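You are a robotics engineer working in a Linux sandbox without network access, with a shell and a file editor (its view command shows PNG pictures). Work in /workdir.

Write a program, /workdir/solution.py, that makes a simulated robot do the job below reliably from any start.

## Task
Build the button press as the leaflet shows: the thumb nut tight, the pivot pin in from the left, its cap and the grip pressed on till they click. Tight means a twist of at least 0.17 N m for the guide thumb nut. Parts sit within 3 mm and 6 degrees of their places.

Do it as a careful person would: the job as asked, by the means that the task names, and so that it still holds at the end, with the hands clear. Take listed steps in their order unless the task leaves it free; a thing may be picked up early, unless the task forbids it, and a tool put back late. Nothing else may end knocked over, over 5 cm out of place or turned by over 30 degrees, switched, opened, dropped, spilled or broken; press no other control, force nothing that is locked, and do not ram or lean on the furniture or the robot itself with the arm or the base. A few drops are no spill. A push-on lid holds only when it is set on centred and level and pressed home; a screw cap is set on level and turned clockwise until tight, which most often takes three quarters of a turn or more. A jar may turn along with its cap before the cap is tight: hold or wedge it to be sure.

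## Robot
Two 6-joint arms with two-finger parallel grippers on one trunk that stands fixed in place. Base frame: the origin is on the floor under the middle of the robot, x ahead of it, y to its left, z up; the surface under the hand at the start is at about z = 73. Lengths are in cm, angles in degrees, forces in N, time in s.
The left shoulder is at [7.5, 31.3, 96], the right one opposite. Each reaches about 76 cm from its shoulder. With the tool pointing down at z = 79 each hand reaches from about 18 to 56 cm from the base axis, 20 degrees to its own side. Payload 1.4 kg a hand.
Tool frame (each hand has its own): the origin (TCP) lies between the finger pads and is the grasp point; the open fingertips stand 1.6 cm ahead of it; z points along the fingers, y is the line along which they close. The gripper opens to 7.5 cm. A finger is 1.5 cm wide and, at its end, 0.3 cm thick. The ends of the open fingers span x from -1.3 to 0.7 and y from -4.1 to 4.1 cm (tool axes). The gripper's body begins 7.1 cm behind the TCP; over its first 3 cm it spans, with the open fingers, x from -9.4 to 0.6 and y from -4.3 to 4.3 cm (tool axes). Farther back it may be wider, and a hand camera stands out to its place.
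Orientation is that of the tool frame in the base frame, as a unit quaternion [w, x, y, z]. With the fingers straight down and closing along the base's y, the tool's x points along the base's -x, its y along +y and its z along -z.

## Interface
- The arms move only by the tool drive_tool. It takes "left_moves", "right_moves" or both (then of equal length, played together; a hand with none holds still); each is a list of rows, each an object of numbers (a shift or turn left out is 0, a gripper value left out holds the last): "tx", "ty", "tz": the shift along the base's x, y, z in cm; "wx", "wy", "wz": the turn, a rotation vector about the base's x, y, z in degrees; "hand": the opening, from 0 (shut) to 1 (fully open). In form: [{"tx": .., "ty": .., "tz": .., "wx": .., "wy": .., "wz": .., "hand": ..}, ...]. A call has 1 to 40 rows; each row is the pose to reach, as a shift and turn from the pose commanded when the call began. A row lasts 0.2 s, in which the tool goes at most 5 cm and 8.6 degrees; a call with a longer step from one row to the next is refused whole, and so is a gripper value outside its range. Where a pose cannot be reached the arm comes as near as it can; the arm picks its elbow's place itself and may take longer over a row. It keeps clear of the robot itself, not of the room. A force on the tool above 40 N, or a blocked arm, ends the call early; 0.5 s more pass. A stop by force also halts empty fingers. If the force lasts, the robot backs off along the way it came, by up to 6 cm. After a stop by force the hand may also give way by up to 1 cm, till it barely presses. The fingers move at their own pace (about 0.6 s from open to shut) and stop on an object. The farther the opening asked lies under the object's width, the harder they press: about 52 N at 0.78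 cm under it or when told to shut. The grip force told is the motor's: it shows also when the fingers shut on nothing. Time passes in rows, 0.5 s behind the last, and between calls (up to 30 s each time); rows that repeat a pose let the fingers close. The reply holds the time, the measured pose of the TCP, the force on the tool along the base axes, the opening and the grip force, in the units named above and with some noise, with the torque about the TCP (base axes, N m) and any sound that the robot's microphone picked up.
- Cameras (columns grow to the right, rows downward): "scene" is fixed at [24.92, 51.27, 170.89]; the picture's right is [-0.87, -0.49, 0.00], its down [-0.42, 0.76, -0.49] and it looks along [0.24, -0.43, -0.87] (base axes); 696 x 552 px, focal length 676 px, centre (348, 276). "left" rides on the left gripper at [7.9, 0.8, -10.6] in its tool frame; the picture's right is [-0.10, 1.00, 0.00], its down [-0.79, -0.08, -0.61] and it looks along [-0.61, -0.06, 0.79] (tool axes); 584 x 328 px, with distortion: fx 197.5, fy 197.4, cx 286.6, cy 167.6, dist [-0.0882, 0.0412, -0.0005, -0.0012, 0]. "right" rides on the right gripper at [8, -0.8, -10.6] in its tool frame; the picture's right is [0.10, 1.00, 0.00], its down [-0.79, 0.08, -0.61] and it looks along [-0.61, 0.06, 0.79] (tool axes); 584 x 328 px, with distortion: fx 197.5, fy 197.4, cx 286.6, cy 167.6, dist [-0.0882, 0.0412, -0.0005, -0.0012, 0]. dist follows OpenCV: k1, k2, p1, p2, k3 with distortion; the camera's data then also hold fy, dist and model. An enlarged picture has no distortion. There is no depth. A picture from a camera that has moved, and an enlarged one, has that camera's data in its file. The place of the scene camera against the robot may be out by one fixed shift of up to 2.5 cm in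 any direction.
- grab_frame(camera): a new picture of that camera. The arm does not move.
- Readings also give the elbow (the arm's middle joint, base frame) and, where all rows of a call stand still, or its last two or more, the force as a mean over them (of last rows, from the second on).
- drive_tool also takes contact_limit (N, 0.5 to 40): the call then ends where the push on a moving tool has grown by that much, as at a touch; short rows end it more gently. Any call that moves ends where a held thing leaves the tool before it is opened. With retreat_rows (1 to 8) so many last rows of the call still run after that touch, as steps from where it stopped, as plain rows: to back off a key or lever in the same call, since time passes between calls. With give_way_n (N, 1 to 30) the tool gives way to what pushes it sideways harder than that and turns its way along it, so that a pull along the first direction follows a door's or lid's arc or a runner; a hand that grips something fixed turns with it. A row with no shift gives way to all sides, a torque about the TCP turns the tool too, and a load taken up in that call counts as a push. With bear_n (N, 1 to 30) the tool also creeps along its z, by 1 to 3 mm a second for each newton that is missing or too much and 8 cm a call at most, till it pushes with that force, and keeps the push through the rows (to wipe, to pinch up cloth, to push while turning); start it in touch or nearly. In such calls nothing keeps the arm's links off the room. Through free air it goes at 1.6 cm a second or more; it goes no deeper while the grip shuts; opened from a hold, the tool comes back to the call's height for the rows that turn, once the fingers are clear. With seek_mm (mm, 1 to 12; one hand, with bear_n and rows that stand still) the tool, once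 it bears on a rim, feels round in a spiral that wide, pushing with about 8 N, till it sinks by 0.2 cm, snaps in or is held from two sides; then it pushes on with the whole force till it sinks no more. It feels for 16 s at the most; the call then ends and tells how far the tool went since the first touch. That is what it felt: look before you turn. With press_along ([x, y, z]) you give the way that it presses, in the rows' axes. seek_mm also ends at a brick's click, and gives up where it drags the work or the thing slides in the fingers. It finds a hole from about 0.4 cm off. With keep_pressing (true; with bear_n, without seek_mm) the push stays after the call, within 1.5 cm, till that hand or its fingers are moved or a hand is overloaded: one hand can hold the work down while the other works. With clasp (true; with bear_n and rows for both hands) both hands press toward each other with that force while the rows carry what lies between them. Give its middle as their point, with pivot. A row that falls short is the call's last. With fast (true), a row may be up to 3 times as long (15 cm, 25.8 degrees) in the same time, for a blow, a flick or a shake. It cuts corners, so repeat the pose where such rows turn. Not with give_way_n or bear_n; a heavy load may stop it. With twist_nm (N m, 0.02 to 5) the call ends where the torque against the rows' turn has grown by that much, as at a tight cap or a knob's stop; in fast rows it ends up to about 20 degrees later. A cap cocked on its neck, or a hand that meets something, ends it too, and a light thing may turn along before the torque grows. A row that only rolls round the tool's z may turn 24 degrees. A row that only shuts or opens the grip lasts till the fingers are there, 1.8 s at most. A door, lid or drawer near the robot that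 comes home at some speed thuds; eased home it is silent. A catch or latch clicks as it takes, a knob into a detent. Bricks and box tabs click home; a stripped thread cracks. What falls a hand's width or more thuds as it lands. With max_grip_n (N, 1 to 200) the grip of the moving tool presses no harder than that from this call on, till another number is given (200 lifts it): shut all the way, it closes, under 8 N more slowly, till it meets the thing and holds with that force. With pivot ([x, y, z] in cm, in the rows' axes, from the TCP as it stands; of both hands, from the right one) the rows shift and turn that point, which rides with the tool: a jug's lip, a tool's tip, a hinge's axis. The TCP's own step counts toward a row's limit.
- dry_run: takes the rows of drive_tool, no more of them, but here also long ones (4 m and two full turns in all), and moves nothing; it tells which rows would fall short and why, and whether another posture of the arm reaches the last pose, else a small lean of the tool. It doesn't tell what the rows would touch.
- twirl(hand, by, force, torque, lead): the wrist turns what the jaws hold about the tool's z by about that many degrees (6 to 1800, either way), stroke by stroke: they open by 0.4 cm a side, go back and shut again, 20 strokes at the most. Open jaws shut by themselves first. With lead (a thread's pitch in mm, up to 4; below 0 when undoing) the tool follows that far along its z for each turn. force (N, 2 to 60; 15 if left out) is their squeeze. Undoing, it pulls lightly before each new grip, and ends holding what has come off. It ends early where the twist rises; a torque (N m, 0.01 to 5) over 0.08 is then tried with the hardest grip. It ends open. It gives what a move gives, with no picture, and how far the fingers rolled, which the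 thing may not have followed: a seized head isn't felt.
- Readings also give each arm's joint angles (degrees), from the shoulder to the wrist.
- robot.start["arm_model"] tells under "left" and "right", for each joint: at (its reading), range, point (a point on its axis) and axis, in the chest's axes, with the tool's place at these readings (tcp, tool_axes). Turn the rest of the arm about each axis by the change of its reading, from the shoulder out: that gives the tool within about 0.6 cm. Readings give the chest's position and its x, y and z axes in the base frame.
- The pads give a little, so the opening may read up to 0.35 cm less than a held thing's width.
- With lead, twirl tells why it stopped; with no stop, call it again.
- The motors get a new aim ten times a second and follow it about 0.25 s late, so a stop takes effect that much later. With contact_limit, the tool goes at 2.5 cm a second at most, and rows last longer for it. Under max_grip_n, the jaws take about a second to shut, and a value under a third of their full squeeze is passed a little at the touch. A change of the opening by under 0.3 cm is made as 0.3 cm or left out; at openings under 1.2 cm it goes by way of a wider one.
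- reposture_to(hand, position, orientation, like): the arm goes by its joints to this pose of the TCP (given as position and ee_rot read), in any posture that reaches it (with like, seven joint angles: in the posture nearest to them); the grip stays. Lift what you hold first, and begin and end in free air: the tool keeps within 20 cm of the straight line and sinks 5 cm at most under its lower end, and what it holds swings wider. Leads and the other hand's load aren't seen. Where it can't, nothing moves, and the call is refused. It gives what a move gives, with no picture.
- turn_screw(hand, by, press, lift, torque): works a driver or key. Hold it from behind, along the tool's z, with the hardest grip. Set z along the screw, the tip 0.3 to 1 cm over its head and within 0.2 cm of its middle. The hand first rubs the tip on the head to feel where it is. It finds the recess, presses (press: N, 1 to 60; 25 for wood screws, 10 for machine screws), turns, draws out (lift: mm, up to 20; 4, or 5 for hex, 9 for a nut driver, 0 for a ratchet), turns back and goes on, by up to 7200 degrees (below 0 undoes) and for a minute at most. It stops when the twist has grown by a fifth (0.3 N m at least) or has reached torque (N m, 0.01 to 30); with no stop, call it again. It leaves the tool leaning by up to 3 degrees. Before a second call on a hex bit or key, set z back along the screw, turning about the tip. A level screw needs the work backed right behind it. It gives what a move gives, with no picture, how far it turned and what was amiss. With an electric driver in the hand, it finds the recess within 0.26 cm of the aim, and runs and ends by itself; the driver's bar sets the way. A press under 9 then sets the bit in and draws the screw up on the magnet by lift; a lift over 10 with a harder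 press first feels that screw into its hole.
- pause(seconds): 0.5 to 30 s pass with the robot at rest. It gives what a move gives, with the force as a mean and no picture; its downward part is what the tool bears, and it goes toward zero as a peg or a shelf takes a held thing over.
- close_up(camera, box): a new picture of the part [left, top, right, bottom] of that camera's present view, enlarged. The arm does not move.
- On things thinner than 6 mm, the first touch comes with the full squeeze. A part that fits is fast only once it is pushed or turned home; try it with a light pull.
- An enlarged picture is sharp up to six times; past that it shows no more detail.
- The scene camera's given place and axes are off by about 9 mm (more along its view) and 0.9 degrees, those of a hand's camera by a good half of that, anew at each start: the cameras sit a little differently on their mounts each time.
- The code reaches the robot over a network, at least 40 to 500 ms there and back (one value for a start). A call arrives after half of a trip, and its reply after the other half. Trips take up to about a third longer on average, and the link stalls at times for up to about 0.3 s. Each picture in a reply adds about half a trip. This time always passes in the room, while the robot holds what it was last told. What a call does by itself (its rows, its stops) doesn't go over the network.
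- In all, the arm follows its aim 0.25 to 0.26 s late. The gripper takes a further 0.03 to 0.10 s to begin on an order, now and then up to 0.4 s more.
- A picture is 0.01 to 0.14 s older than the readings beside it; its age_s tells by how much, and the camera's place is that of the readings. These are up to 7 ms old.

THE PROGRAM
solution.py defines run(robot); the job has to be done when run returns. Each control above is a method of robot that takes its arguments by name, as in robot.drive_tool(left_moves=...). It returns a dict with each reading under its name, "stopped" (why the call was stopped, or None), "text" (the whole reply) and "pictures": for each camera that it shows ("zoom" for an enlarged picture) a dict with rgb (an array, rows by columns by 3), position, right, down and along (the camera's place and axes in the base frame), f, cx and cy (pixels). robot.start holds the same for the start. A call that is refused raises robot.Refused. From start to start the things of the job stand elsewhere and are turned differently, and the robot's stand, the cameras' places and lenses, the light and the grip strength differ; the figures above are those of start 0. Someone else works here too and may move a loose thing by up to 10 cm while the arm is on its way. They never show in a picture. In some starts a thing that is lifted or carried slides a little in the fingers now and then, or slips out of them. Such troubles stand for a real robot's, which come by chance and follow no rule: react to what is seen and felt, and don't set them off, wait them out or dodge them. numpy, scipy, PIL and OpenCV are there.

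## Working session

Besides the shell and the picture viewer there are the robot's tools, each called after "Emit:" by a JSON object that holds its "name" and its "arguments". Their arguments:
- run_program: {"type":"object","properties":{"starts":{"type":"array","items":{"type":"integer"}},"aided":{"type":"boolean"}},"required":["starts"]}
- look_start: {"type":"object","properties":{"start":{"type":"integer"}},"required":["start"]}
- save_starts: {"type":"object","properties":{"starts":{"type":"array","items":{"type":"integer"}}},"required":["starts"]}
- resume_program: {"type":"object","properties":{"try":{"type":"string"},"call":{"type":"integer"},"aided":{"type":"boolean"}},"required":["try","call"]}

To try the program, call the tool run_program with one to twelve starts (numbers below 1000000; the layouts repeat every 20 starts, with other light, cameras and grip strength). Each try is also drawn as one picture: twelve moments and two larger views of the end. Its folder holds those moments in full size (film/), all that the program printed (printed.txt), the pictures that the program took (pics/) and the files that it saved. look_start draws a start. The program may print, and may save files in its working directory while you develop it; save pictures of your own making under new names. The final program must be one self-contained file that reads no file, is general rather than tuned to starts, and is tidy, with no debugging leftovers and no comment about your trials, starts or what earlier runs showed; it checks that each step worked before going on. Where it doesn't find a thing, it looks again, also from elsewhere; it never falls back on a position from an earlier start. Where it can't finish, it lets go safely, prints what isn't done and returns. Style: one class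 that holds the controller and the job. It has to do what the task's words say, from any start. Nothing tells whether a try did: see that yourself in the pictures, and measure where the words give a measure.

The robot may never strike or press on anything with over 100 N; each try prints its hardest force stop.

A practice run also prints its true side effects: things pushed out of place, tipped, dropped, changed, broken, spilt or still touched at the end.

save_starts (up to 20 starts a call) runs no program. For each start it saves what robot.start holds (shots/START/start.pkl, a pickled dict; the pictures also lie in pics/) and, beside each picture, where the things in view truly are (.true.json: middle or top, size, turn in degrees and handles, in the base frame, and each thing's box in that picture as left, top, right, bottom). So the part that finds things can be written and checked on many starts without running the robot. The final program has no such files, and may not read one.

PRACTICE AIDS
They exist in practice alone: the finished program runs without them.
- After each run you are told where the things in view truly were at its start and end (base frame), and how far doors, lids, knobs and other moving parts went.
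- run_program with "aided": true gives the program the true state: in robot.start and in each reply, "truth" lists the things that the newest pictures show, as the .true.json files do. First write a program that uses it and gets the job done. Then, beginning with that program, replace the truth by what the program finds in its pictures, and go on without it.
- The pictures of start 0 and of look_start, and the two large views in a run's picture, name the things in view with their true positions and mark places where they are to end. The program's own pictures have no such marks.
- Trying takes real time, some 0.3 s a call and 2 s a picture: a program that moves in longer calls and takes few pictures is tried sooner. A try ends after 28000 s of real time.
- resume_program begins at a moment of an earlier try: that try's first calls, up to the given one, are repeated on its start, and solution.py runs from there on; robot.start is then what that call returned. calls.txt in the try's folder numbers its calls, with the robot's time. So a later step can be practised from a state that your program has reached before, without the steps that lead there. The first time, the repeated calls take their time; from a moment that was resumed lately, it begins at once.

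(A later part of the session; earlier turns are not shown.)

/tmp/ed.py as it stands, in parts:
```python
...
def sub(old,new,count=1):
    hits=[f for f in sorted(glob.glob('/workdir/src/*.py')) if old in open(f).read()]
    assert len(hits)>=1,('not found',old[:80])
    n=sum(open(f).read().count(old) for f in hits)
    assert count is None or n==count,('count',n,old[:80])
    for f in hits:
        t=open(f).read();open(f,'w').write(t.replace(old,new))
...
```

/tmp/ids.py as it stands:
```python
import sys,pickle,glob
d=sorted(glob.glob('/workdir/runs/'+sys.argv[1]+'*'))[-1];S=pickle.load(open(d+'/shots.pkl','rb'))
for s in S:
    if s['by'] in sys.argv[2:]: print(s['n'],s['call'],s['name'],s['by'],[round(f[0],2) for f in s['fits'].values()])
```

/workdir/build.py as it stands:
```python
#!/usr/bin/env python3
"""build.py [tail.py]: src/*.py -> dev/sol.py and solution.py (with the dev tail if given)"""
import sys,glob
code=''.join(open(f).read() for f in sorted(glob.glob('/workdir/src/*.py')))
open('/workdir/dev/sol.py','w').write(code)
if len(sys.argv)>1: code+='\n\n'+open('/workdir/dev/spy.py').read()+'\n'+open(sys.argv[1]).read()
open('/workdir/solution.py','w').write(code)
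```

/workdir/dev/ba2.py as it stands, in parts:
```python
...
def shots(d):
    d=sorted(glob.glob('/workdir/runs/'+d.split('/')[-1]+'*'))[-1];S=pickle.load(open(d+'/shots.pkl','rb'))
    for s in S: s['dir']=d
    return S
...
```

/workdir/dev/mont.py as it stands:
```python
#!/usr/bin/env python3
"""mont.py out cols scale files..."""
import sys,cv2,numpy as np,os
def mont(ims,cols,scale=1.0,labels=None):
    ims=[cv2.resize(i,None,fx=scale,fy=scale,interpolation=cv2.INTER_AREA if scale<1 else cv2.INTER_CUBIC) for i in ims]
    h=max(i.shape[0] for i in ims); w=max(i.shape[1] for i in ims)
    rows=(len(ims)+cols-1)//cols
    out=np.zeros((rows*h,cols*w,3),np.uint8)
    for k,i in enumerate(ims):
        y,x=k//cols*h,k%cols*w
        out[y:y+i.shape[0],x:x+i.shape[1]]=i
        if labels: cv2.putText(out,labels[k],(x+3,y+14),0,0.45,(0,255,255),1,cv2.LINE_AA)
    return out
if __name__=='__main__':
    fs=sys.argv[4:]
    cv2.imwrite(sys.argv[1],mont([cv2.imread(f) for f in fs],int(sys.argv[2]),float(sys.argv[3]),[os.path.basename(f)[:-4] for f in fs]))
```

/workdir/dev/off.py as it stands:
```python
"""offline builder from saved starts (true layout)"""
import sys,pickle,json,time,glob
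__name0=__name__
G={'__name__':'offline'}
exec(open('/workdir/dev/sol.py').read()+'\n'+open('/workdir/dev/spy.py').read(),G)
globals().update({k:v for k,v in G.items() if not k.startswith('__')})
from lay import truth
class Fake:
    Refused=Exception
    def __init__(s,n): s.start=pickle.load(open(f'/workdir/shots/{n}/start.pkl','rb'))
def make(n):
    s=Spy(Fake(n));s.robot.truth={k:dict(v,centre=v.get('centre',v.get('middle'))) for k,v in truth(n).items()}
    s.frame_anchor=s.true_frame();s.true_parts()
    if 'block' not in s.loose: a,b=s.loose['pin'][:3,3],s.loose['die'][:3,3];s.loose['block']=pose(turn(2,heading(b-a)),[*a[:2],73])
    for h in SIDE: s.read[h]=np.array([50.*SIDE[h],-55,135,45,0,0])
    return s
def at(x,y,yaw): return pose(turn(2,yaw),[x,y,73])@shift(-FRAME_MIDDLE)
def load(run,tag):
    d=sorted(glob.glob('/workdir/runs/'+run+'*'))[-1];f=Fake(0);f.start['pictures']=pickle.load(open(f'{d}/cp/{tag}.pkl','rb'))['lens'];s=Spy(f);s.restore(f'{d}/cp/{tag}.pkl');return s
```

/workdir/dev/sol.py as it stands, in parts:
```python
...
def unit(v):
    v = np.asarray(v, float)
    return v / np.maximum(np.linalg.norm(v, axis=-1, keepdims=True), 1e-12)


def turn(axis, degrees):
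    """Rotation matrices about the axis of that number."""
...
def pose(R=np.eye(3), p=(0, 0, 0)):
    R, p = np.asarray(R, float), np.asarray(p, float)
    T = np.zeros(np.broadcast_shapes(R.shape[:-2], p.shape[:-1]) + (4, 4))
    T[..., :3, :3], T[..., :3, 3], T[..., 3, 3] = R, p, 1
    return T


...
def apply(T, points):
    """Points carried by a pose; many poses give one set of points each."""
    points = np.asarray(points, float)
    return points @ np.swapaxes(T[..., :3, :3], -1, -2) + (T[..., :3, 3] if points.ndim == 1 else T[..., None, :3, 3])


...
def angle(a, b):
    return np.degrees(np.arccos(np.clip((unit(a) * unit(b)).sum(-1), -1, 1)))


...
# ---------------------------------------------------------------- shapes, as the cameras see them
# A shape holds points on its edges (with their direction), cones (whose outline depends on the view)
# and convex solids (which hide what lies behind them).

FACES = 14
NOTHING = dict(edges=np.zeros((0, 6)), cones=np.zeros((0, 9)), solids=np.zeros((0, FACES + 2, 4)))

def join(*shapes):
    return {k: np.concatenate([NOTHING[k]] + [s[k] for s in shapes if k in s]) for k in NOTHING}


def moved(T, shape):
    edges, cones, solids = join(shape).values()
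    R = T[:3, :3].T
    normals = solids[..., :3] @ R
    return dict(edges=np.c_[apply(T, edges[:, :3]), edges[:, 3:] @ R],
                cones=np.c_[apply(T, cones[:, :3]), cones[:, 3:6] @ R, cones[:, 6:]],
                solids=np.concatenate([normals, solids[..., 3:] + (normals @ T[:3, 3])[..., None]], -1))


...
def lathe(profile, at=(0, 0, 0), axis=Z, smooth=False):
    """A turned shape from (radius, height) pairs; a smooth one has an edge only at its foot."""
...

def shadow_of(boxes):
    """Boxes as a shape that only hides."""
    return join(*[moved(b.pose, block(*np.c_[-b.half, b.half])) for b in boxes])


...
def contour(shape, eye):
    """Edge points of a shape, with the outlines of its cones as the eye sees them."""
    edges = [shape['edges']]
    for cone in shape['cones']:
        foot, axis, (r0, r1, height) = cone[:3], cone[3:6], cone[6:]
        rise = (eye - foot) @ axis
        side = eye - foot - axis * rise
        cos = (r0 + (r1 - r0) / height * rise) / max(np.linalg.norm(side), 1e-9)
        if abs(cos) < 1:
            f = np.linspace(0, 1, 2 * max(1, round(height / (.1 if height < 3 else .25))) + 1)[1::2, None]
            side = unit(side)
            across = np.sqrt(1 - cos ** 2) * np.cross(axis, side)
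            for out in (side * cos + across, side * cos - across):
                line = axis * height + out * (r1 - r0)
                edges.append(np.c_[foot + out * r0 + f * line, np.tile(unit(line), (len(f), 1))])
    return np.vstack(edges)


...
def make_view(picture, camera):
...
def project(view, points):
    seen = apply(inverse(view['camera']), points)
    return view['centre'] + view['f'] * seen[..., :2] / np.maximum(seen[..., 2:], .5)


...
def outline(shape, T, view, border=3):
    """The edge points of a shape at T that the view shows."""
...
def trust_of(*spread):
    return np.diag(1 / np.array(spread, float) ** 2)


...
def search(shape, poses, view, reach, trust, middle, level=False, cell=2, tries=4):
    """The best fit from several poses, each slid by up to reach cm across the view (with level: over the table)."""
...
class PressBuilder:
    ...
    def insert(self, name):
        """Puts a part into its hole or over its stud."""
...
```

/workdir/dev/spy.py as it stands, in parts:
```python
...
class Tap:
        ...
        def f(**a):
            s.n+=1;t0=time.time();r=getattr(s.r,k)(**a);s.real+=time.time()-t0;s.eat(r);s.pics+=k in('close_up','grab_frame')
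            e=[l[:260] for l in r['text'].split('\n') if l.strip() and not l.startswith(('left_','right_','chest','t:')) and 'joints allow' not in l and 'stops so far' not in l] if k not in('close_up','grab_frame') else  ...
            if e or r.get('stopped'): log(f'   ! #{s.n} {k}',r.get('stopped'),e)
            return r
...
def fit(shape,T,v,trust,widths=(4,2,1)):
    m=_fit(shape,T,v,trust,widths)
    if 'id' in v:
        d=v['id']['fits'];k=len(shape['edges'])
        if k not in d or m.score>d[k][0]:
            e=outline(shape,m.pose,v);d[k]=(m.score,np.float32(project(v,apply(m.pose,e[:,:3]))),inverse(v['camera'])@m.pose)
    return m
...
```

View /tmp/a.png

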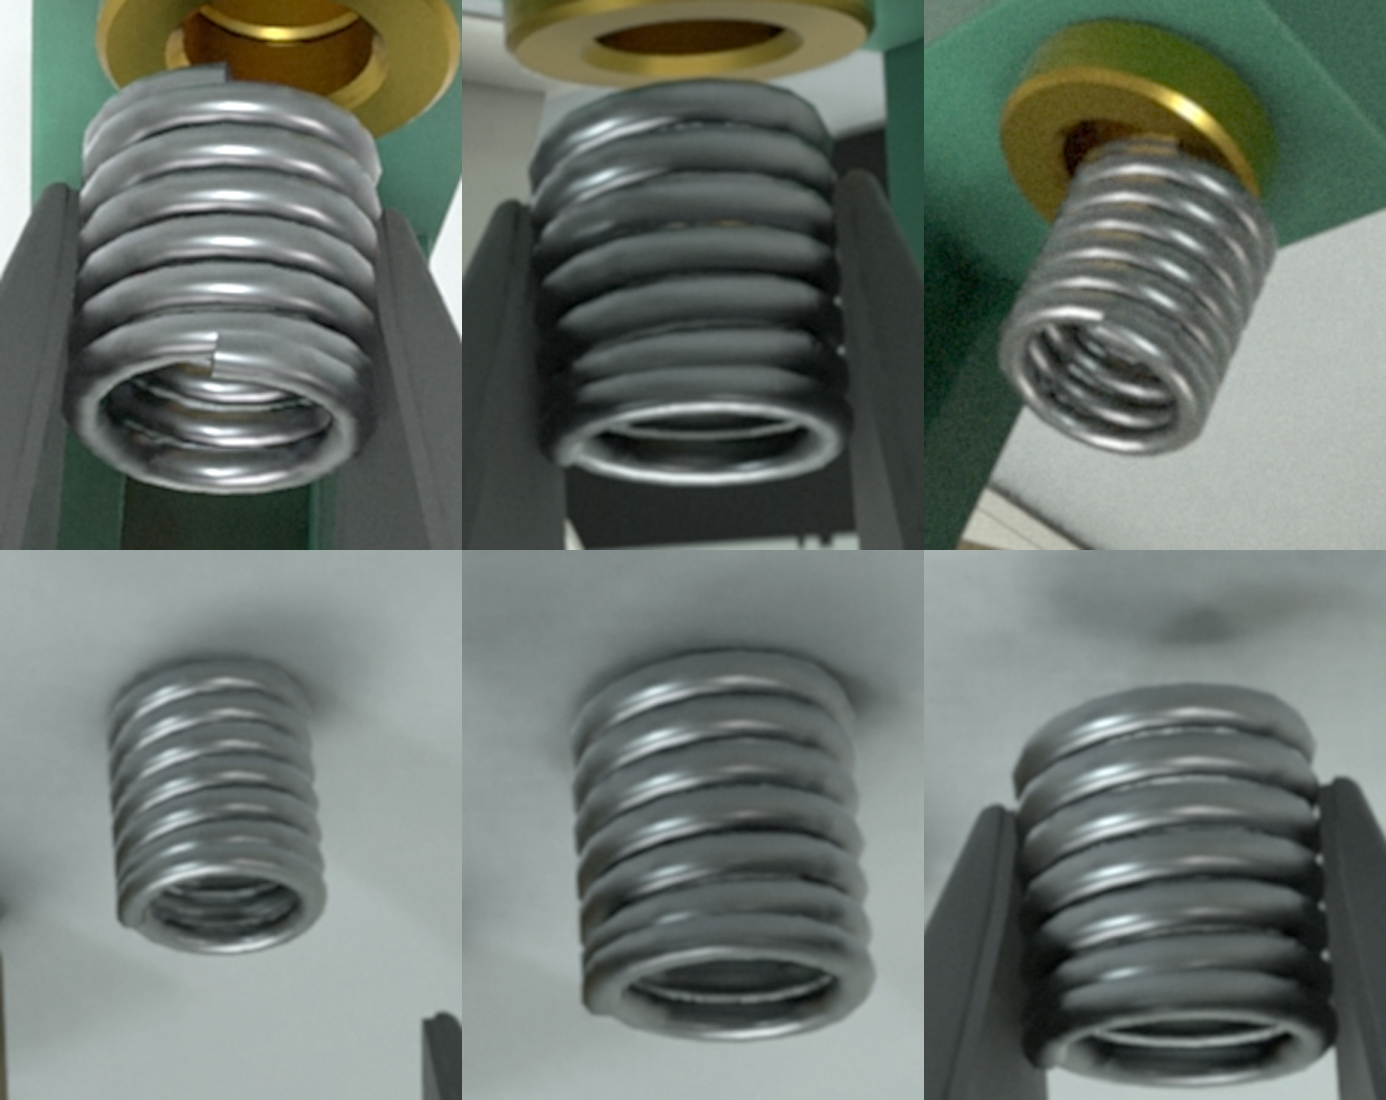

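```bash
cd /workdir; cat > /tmp/e1.py <<'E'
import sys;sys.path.insert(0,'/workdir/dev')
from ed import *
sub("""# A shape holds points on its edges (with their direction), cones (whose outline depends on the view)
# and convex solids (which hide what lies behind them).""","""# A shape holds points on its edges (with their direction), cones and points along tubes (whose outlines
# depend on the view) and convex solids (which hide what lies behind them).""")
sub("cones=np.zeros((0, 9)), solids=","cones=np.zeros((0, 9)), tubes=np.zeros((0, 7)), solids=")
sub("edges, cones, solids = join(shape).values()","edges, cones, tubes, solids = join(shape).values()")
sub("""cones[:, 3:6] @ R, cones[:, 6:]],
""","""cones[:, 3:6] @ R, cones[:, 6:]],
                tubes=np.c_[apply(T, tubes[:, :3]), tubes[:, 3:6] @ R, tubes[:, 6:]],
""")
sub("def shadow_of(boxes):",'''def coil(radius, thickness, turns, heights):
    """Wire wound about the z axis, with its middle at these heights after so many turns."""
    t = np.arange(0, turns[-1], .025)
    points = np.c_[radius * turn(2, 360 * t)[..., 0][:, :2], np.interp(t, turns, heights)]
    tubes = np.c_[points, unit(np.gradient(points, axis=0)), 0 * t + thickness / 2]
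    return join(dict(tubes=tubes, solids=lathe([(radius - .02, heights[0]), (radius - .02, heights[-1] - .06)])['solids']))


def shadow_of(boxes):''')
sub("""with the outlines of its cones as the eye sees them.\"\"\"
    edges = [shape['edges']]
""","""with the outlines of its cones and tubes as the eye sees them.\"\"\"
    middle, tangent, radius = np.split(shape['tubes'], [3, 6], 1)
    across = radius * unit(np.cross(tangent, eye - middle))
    edges = [shape['edges'], np.c_[middle + across, tangent], np.c_[middle - across, tangent]]
""")
E
python /tmp/e1.py; python build.py; cat > dev/views.py <<'E'
from off import *
def shot(run,n,cache={}):
    d=sorted(glob.glob('/workdir/runs/'+run+'*'))[-1]
    if d not in cache: cache[d]=pickle.load(open(d+'/shots.pkl','rb'))
    s=cache[d][n];rgb=cv2.imread(f'{d}/v/{n:03d}.png')[...,::-1].copy()
    v=make_view(dict(rgb=rgb,f=s['f'],cx=s['centre'][0]+.5,cy=s['centre'][1]+.5),s['camera']);v['name']=s['name'];return v,s
def draw(v,shape,T,text=''):
    im=np.ascontiguousarray(v['rgb'][...,::-1]);im=np.uint8(255*(im/255.)**.75)
    for u in project(v,apply(T,outline(shape,T,v)[:,:3])): cv2.circle(im,tuple(np.round(u*16).astype(int)),12,(0,255,255),-1,cv2.LINE_AA,4)
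    cv2.putText(im,text,(4,20),0,.6,(0,0,255),2);return im
E
cat > /tmp/sp.py <<'E'
import sys;sys.path.insert(0,'/workdir/dev')
from views import *
from mont import mont
D=[]
for run,n in (('040_start12',210),('040_start12',211),('040_start0',210),('040_start0',211),('040_start12',224),('040_start12',226)):
    v,s=shot(run,n);f=max(s['fits'].values(),key=lambda f:f[0]);D.append((v,s['camera']@f[2]))
def run(p,D=D,full=True):
    R,t,n,a,hand=p;sh=coil(R,t,[0,1,n-1,n],[t/2,t/2+a,2.4-t/2-a,2.4-t/2]);sh['tubes'][:,[1,4]]*=hand
    out=[]
    for v,T in D:
        out.append(search(sh,[T@pose(turn(2,k)) for k in range(0,360,45)] if full else [T],v,.8 if full else .1,trust_of(1,1,1,3,3,30),(0,0,1.2),tries=10 if full else 2))
    return sh,out
res=[]
for n in (6,6.5,7,7.5,8):
  for a in (.05,.14,.25):
    for hand in (1,-1):
        p=(.965,.27,n,a,hand);sh,o=run(p);res.append((np.mean([m.score for m in o]),p,o))
res.sort(key=lambda r:-r[0])
for r in res[:6]: print(round(r[0],3),r[1],[round(m.score,2) for m in r[2]])
sc,p,o=res[0];p=list(p);D2=[(v,m.pose) for (v,_),m in zip(D,o)]
for it in range(3):
  for k,step in ((0,.01),(1,.02),(3,.03)):
    for sgn in (1,-1):
        q=list(p);q[k]+=sgn*step;sh,o2=run(q,D2,False);s2=np.mean([m.score for m in o2])
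        if s2>sc: sc,p,o=s2,q,o2;D2=[(v,m.pose) for (v,_),m in zip(D,o)]
print(sc,p);sh,o=run(p,D2,False)
cv2.imwrite('/tmp/a.png',mont([cv2.resize(draw(v,sh,m.pose,f'{m.score:.2f}')[:,150:450],None,fx=1.5,fy=1.5) for (v,_),m in zip(D,o)],3))
E
python /tmp/sp.py
```

```text
0.523 (0.965, 0.27, 6.5, 0.25, 1) [0.54, 0.51, 0.63, 0.57, 0.44, 0.46]
0.504 (0.965, 0.27, 7, 0.14, 1) [0.5, 0.5, 0.61, 0.56, 0.4, 0.47]
0.501 (0.965, 0.27, 6, 0.25, 1) [0.55, 0.51, 0.6, 0.5, 0.39, 0.46]
0.49 (0.965, 0.27, 7.5, 0.05, 1) [0.5, 0.46, 0.59, 0.55, 0.39, 0.46]
0.476 (0.965, 0.27, 6.5, 0.14, 1) [0.53, 0.44, 0.61, 0.51, 0.37, 0.4]
0.464 (0.965, 0.27, 7, 0.05, 1) [0.5, 0.44, 0.57, 0.47, 0.37, 0.44]
0.5226507247771801 [0.965, 0.27, 6.5, 0.25, 1]
```

View /tmp/a.png

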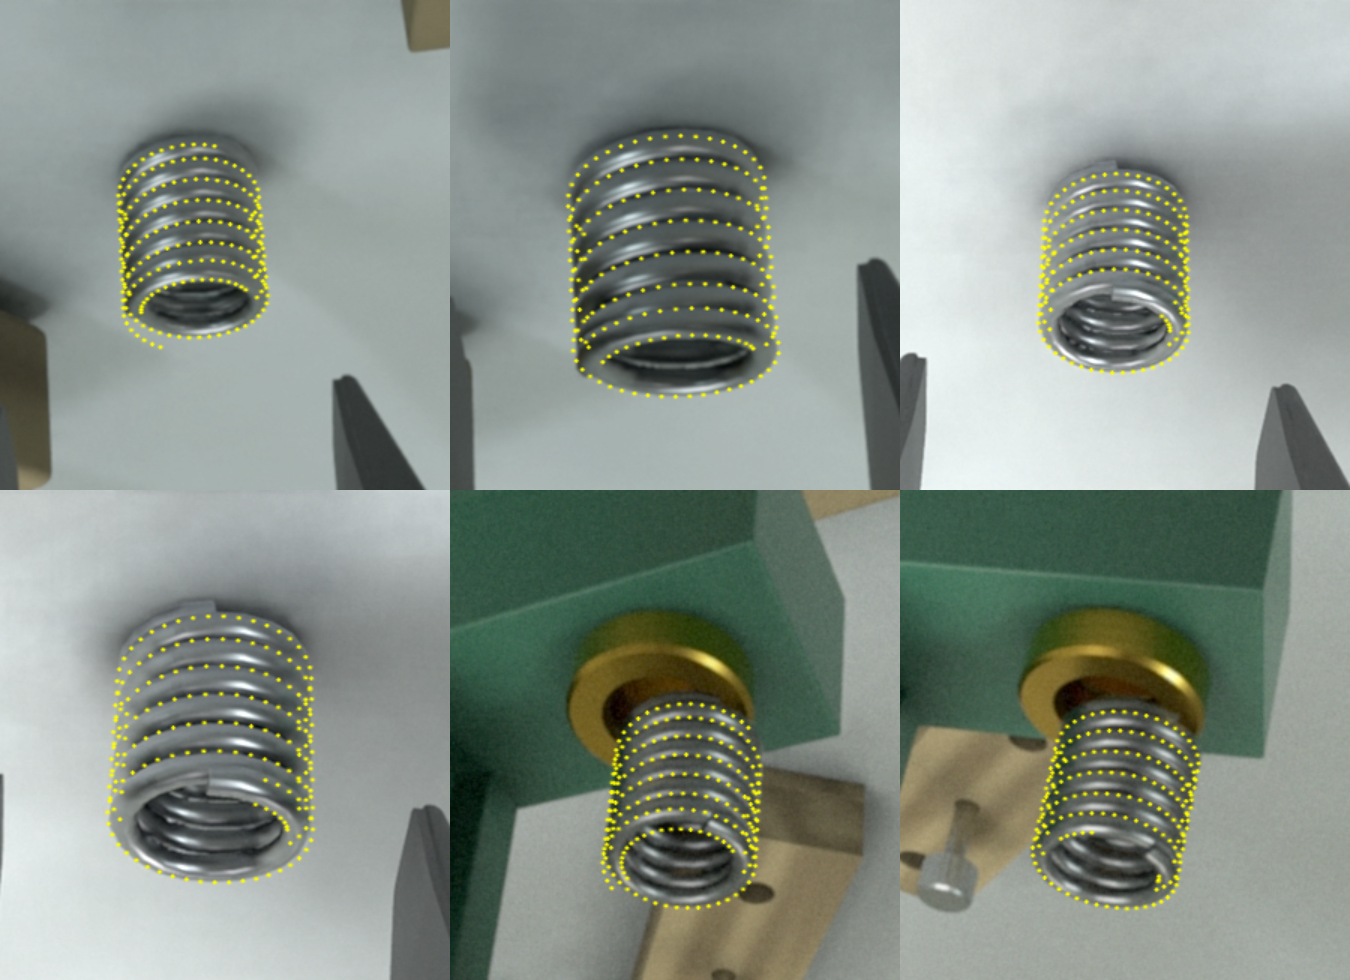

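```bash
cd /workdir; cat > /tmp/sp.py <<'E'
import sys;sys.path.insert(0,'/workdir/dev')
from views import *
from mont import mont
D=[]
for run,n in (('040_start12',210),('040_start12',211),('040_start0',210),('040_start0',211),('040_start12',224),('040_start12',226)):
    v,s=shot(run,n);f=max(s['fits'].values(),key=lambda f:f[0]);D.append((v,s['camera']@f[2]))
def run(p,D=D,full=True):
    R,t,f,a,e=p;sh=coil(R,t,[0,f,7-f,7],[e,e+a,2.4-e-a,2.4-e])
    out=[]
    for v,T in D:
        out.append(search(sh,[T@pose(turn(2,k)) for k in range(0,360,30)],v,.8,trust_of(1,1,1,3,3,30),(0,0,1.2),tries=12) if full else fit(sh,T,v,trust_of(1,1,1,3,3,30),(2,1,1)))
    return sh,out
res=[]
for f in (.5,.75,1):
  for a in (0,.08,.16):
    for e in (.06,.13):
        p=(.965,.27,f,a*f,e);sh,o=run(p);res.append((np.mean([m.score for m in o]),p,o))
res.sort(key=lambda r:-r[0])
for r in res[:6]: print(round(r[0],3),r[1],[round(m.score,2) for m in r[2]])
sc,p,o=res[0];p=list(p);D2=[(v,m.pose) for (v,_),m in zip(D,o)];sc=0
for it in range(6):
  for k,step in ((0,.01),(1,.02),(2,.05),(3,.02),(4,.015)):
    for sgn in (1,-1):
        q=list(p);q[k]+=sgn*step;sh,o2=run(q,D2,False);s2=np.mean([m.score for m in o2])
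        if s2>sc: sc,p,o=s2,q,o2;D2=[(v,m.pose) for (v,_),m in zip(D,o)]
print(sc,p);sh,o=run(p,D2,False)
for (v,T),m in zip(D,o): print(m.pose[:3,3]-T[:3,3],angle(m.pose[:3,2],Z).round(1),np.linalg.norm(m.pose[:3,3]-v['camera'][:3,3]).round(1))
cv2.imwrite('/tmp/a.png',mont([cv2.resize(draw(v,sh,m.pose,f'{m.score:.2f}')[:,150:450],None,fx=1.5,fy=1.5) for (v,_),m in zip(D,o)],3))
E
python /tmp/sp.py
```

```text
0.534 (0.965, 0.27, 0.5, 0.04, 0.06) [0.6, 0.55, 0.63, 0.57, 0.4, 0.46]
0.531 (0.965, 0.27, 0.75, 0.12, 0.06) [0.57, 0.55, 0.63, 0.6, 0.36, 0.47]
0.53 (0.965, 0.27, 0.5, 0.0, 0.13) [0.58, 0.5, 0.62, 0.57, 0.41, 0.49]
0.523 (0.965, 0.27, 0.75, 0.06, 0.13) [0.56, 0.52, 0.61, 0.58, 0.4, 0.48]
0.516 (0.965, 0.27, 0.5, 0.08, 0.06) [0.56, 0.52, 0.62, 0.56, 0.4, 0.44]
0.511 (0.965, 0.27, 1, 0.16, 0.13) [0.52, 0.5, 0.62, 0.56, 0.4, 0.47]
0.5275098184769028 [0.975, 0.25, 0.5, 0.04, 0.06]
[-0.1   0.07  0.29] 2.1 19.6
[-0.2   0.12  0.24] 0.6 17.0
[ 0.06  0.14 -0.04] 1.6 18.9
[-0.    0.    0.12] 0.6 16.4
[ 0.04  0.76 -0.27] 2.0 22.3
[-0.04  0.84 -0.04] 2.3 23.6
```

View /tmp/a.png

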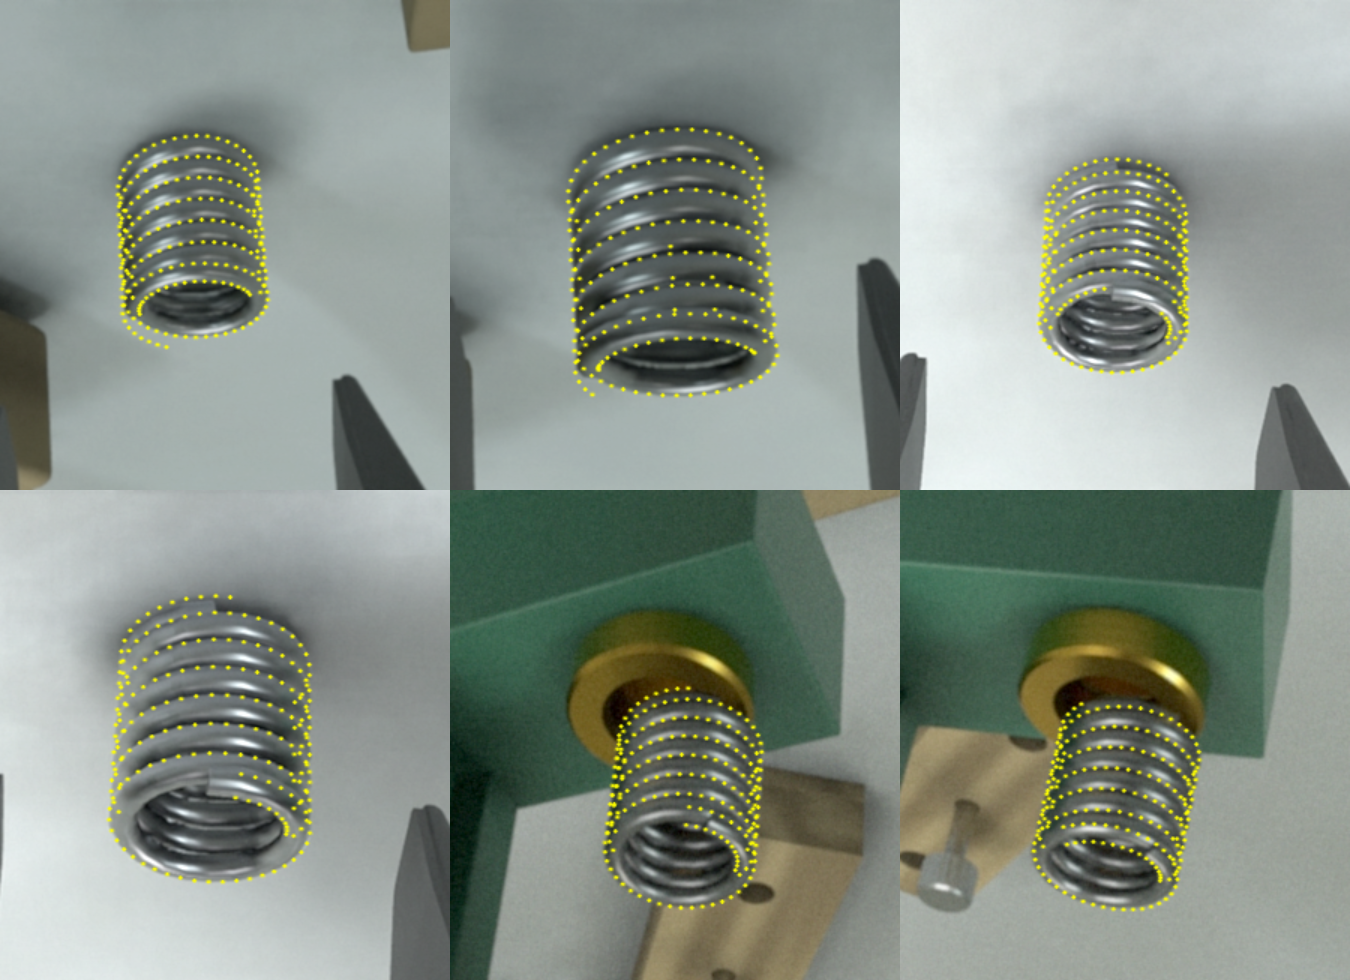

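```bash
cd /workdir; sed -n '/#702 t/,/#811 t/p' runs/040_start3/log.txt | grep -v "loose\|scene\|STEP\|recover\|TROUB\|survey" | cut -c1-120 | head -24; sed -n '704,718p' runs/040_start3/calls.txt | cut -c1-150;  python /tmp/ids.py 040_start3 snap_cap | tr '\n' ';'
```

```text
[#702 t=1091 real=1039 cpu=81] see_seated ['cap'] 0.01806672533153808
   v274 right frame ok 0.65 [ 0. -0.  0.  0. -0. -0.]
   v275 right frame ok 0.65 [-0.   -0.    0.01 -0.   -0.01 -0.  ]
   settle in 6
   v276 right frame ok 0.60 [ 0. -0.  0. -0. -0. -0.]
[#717 t=1111 real=1055 cpu=82] snap_cap [] False
   v281 right frame ok 0.65 [ 0. -0. -0. -0. -0. -0.]
[#726 t=1125 real=1066 cpu=85] see_seated ['cap'] 0.04042703828405436
   v283 right frame ok 0.67 [ 0. -0. -0. -0. -0. -0.]
   v284 right frame ok 0.64 [ 0. -0.  0.  0. -0. -0.]
   settle in 6
   v285 right frame ok 0.63 [ 0.  0.  0.  0. -0.  0.]
[#740 t=1140 real=1079 cpu=86] snap_cap [] False
   v290 right frame ok 0.66 [ 0. -0. -0. -0. -0. -0.]
[#749 t=1154 real=1091 cpu=89] see_seated ['cap'] -0.025026064359316536
   v292 right frame ok 0.68 [-0. -0. -0. -0. -0. -0.]
   v293 right frame ok 0.68 [ 0.01  0.13  0.01 -0.   -0.   -0.17]
   settle in 6
   v294 right frame ok 0.67 [-0.01  0.05  0.   -0.   -0.   -0.01]
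[#763 t=1169 real=1104 cpu=89] snap_cap [] False
   v299 right frame ok 0.66 [ 0.   -0.   -0.   -0.01 -0.   -0.  ]
[#772 t=1182 real=1115 cpu=92] see_seated ['cap'] 0.036446629505448414
   v301 right frame ok 0.64 [-0.    0.    0.   -0.   -0.    0.01]
   v302 right frame ok 0.65 [-0.    0.    0.01 -0.   -0.   -0.01]
704 1100.4 s drive_tool
705 1100.5 s close_up
706 1101.1 s close_up
707 1102.3 s drive_tool
708 1103.1 s drive_tool
709 1103.8 s drive_tool
710 1104.6 s drive_tool
711 1105.4 s drive_tool
712 1106.2 s drive_tool
713 1106.9 s drive_tool
714 1107.0 s close_up
715 1108.7 s drive_tool
716 1109.4 s drive_tool
717 1111.4 s drive_tool
718 1117.4 s drive_tool
275 706 right snap_cap [0.65];276 714 right snap_cap [0.6];284 729 right snap_cap [0.64];285 737 right snap_cap [0.63];293 752 right snap_cap [0.68];294 760 right snap_cap [0.67];302 775 right snap_cap [0.65];303 783 right snap_cap [0.6];311 798 right snap_cap [0.65];312 806 right snap_cap [0.63];
```

```bash
cd /workdir; ls; wc -l src/* dev/*.py; ls runs | tail -20
```

```text
build.py
dev
pics
runs
shots
solution.py
src
start0
   250 src/a_space.py
   294 src/b_vision.py
   257 src/c_things.py
   572 src/d_core.py
   260 src/e_find.py
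   407 src/f_parts.py
   148 src/g_haul.py
   248 src/h_job.py
    32 dev/ba.py
    44 dev/ba2.py
    77 dev/base.py
    23 dev/ed.py
    24 dev/emu.py
     2 dev/full.py
    48 dev/geom.py
    60 dev/kin.py
    24 dev/lay.py
    16 dev/mont.py
    19 dev/off.py
    14 dev/plot.py
    12 dev/show.py
  2436 dev/sol.py
   139 dev/spy.py
    28 dev/surv.py
    15 dev/t1.py
    33 dev/t10.py
    24 dev/t11.py
    20 dev/t12.py
    27 dev/t13.py
    10 dev/t14.py
    15 dev/t15.py
    13 dev/t16.py
    16 dev/t17.py
    22 dev/t2.py
    21 dev/t3.py
    15 dev/t4.py
    21 dev/t5.py
    29 dev/t6.py
    25 dev/t7.py
    15 dev/t7b.py
    20 dev/t8.py
    36 dev/t9.py
    10 dev/views.py
   141 dev/vis.py
  5962 total
037_start22
037_start25
037_start26
037_start27
037_start28
037_start30
037_start33
037_start34
037_start36
037_start37
037_start39
038_start0
038_start12
038_start13
038_start5
039_start3
040_start0
040_start12
040_start3
040_start5
```

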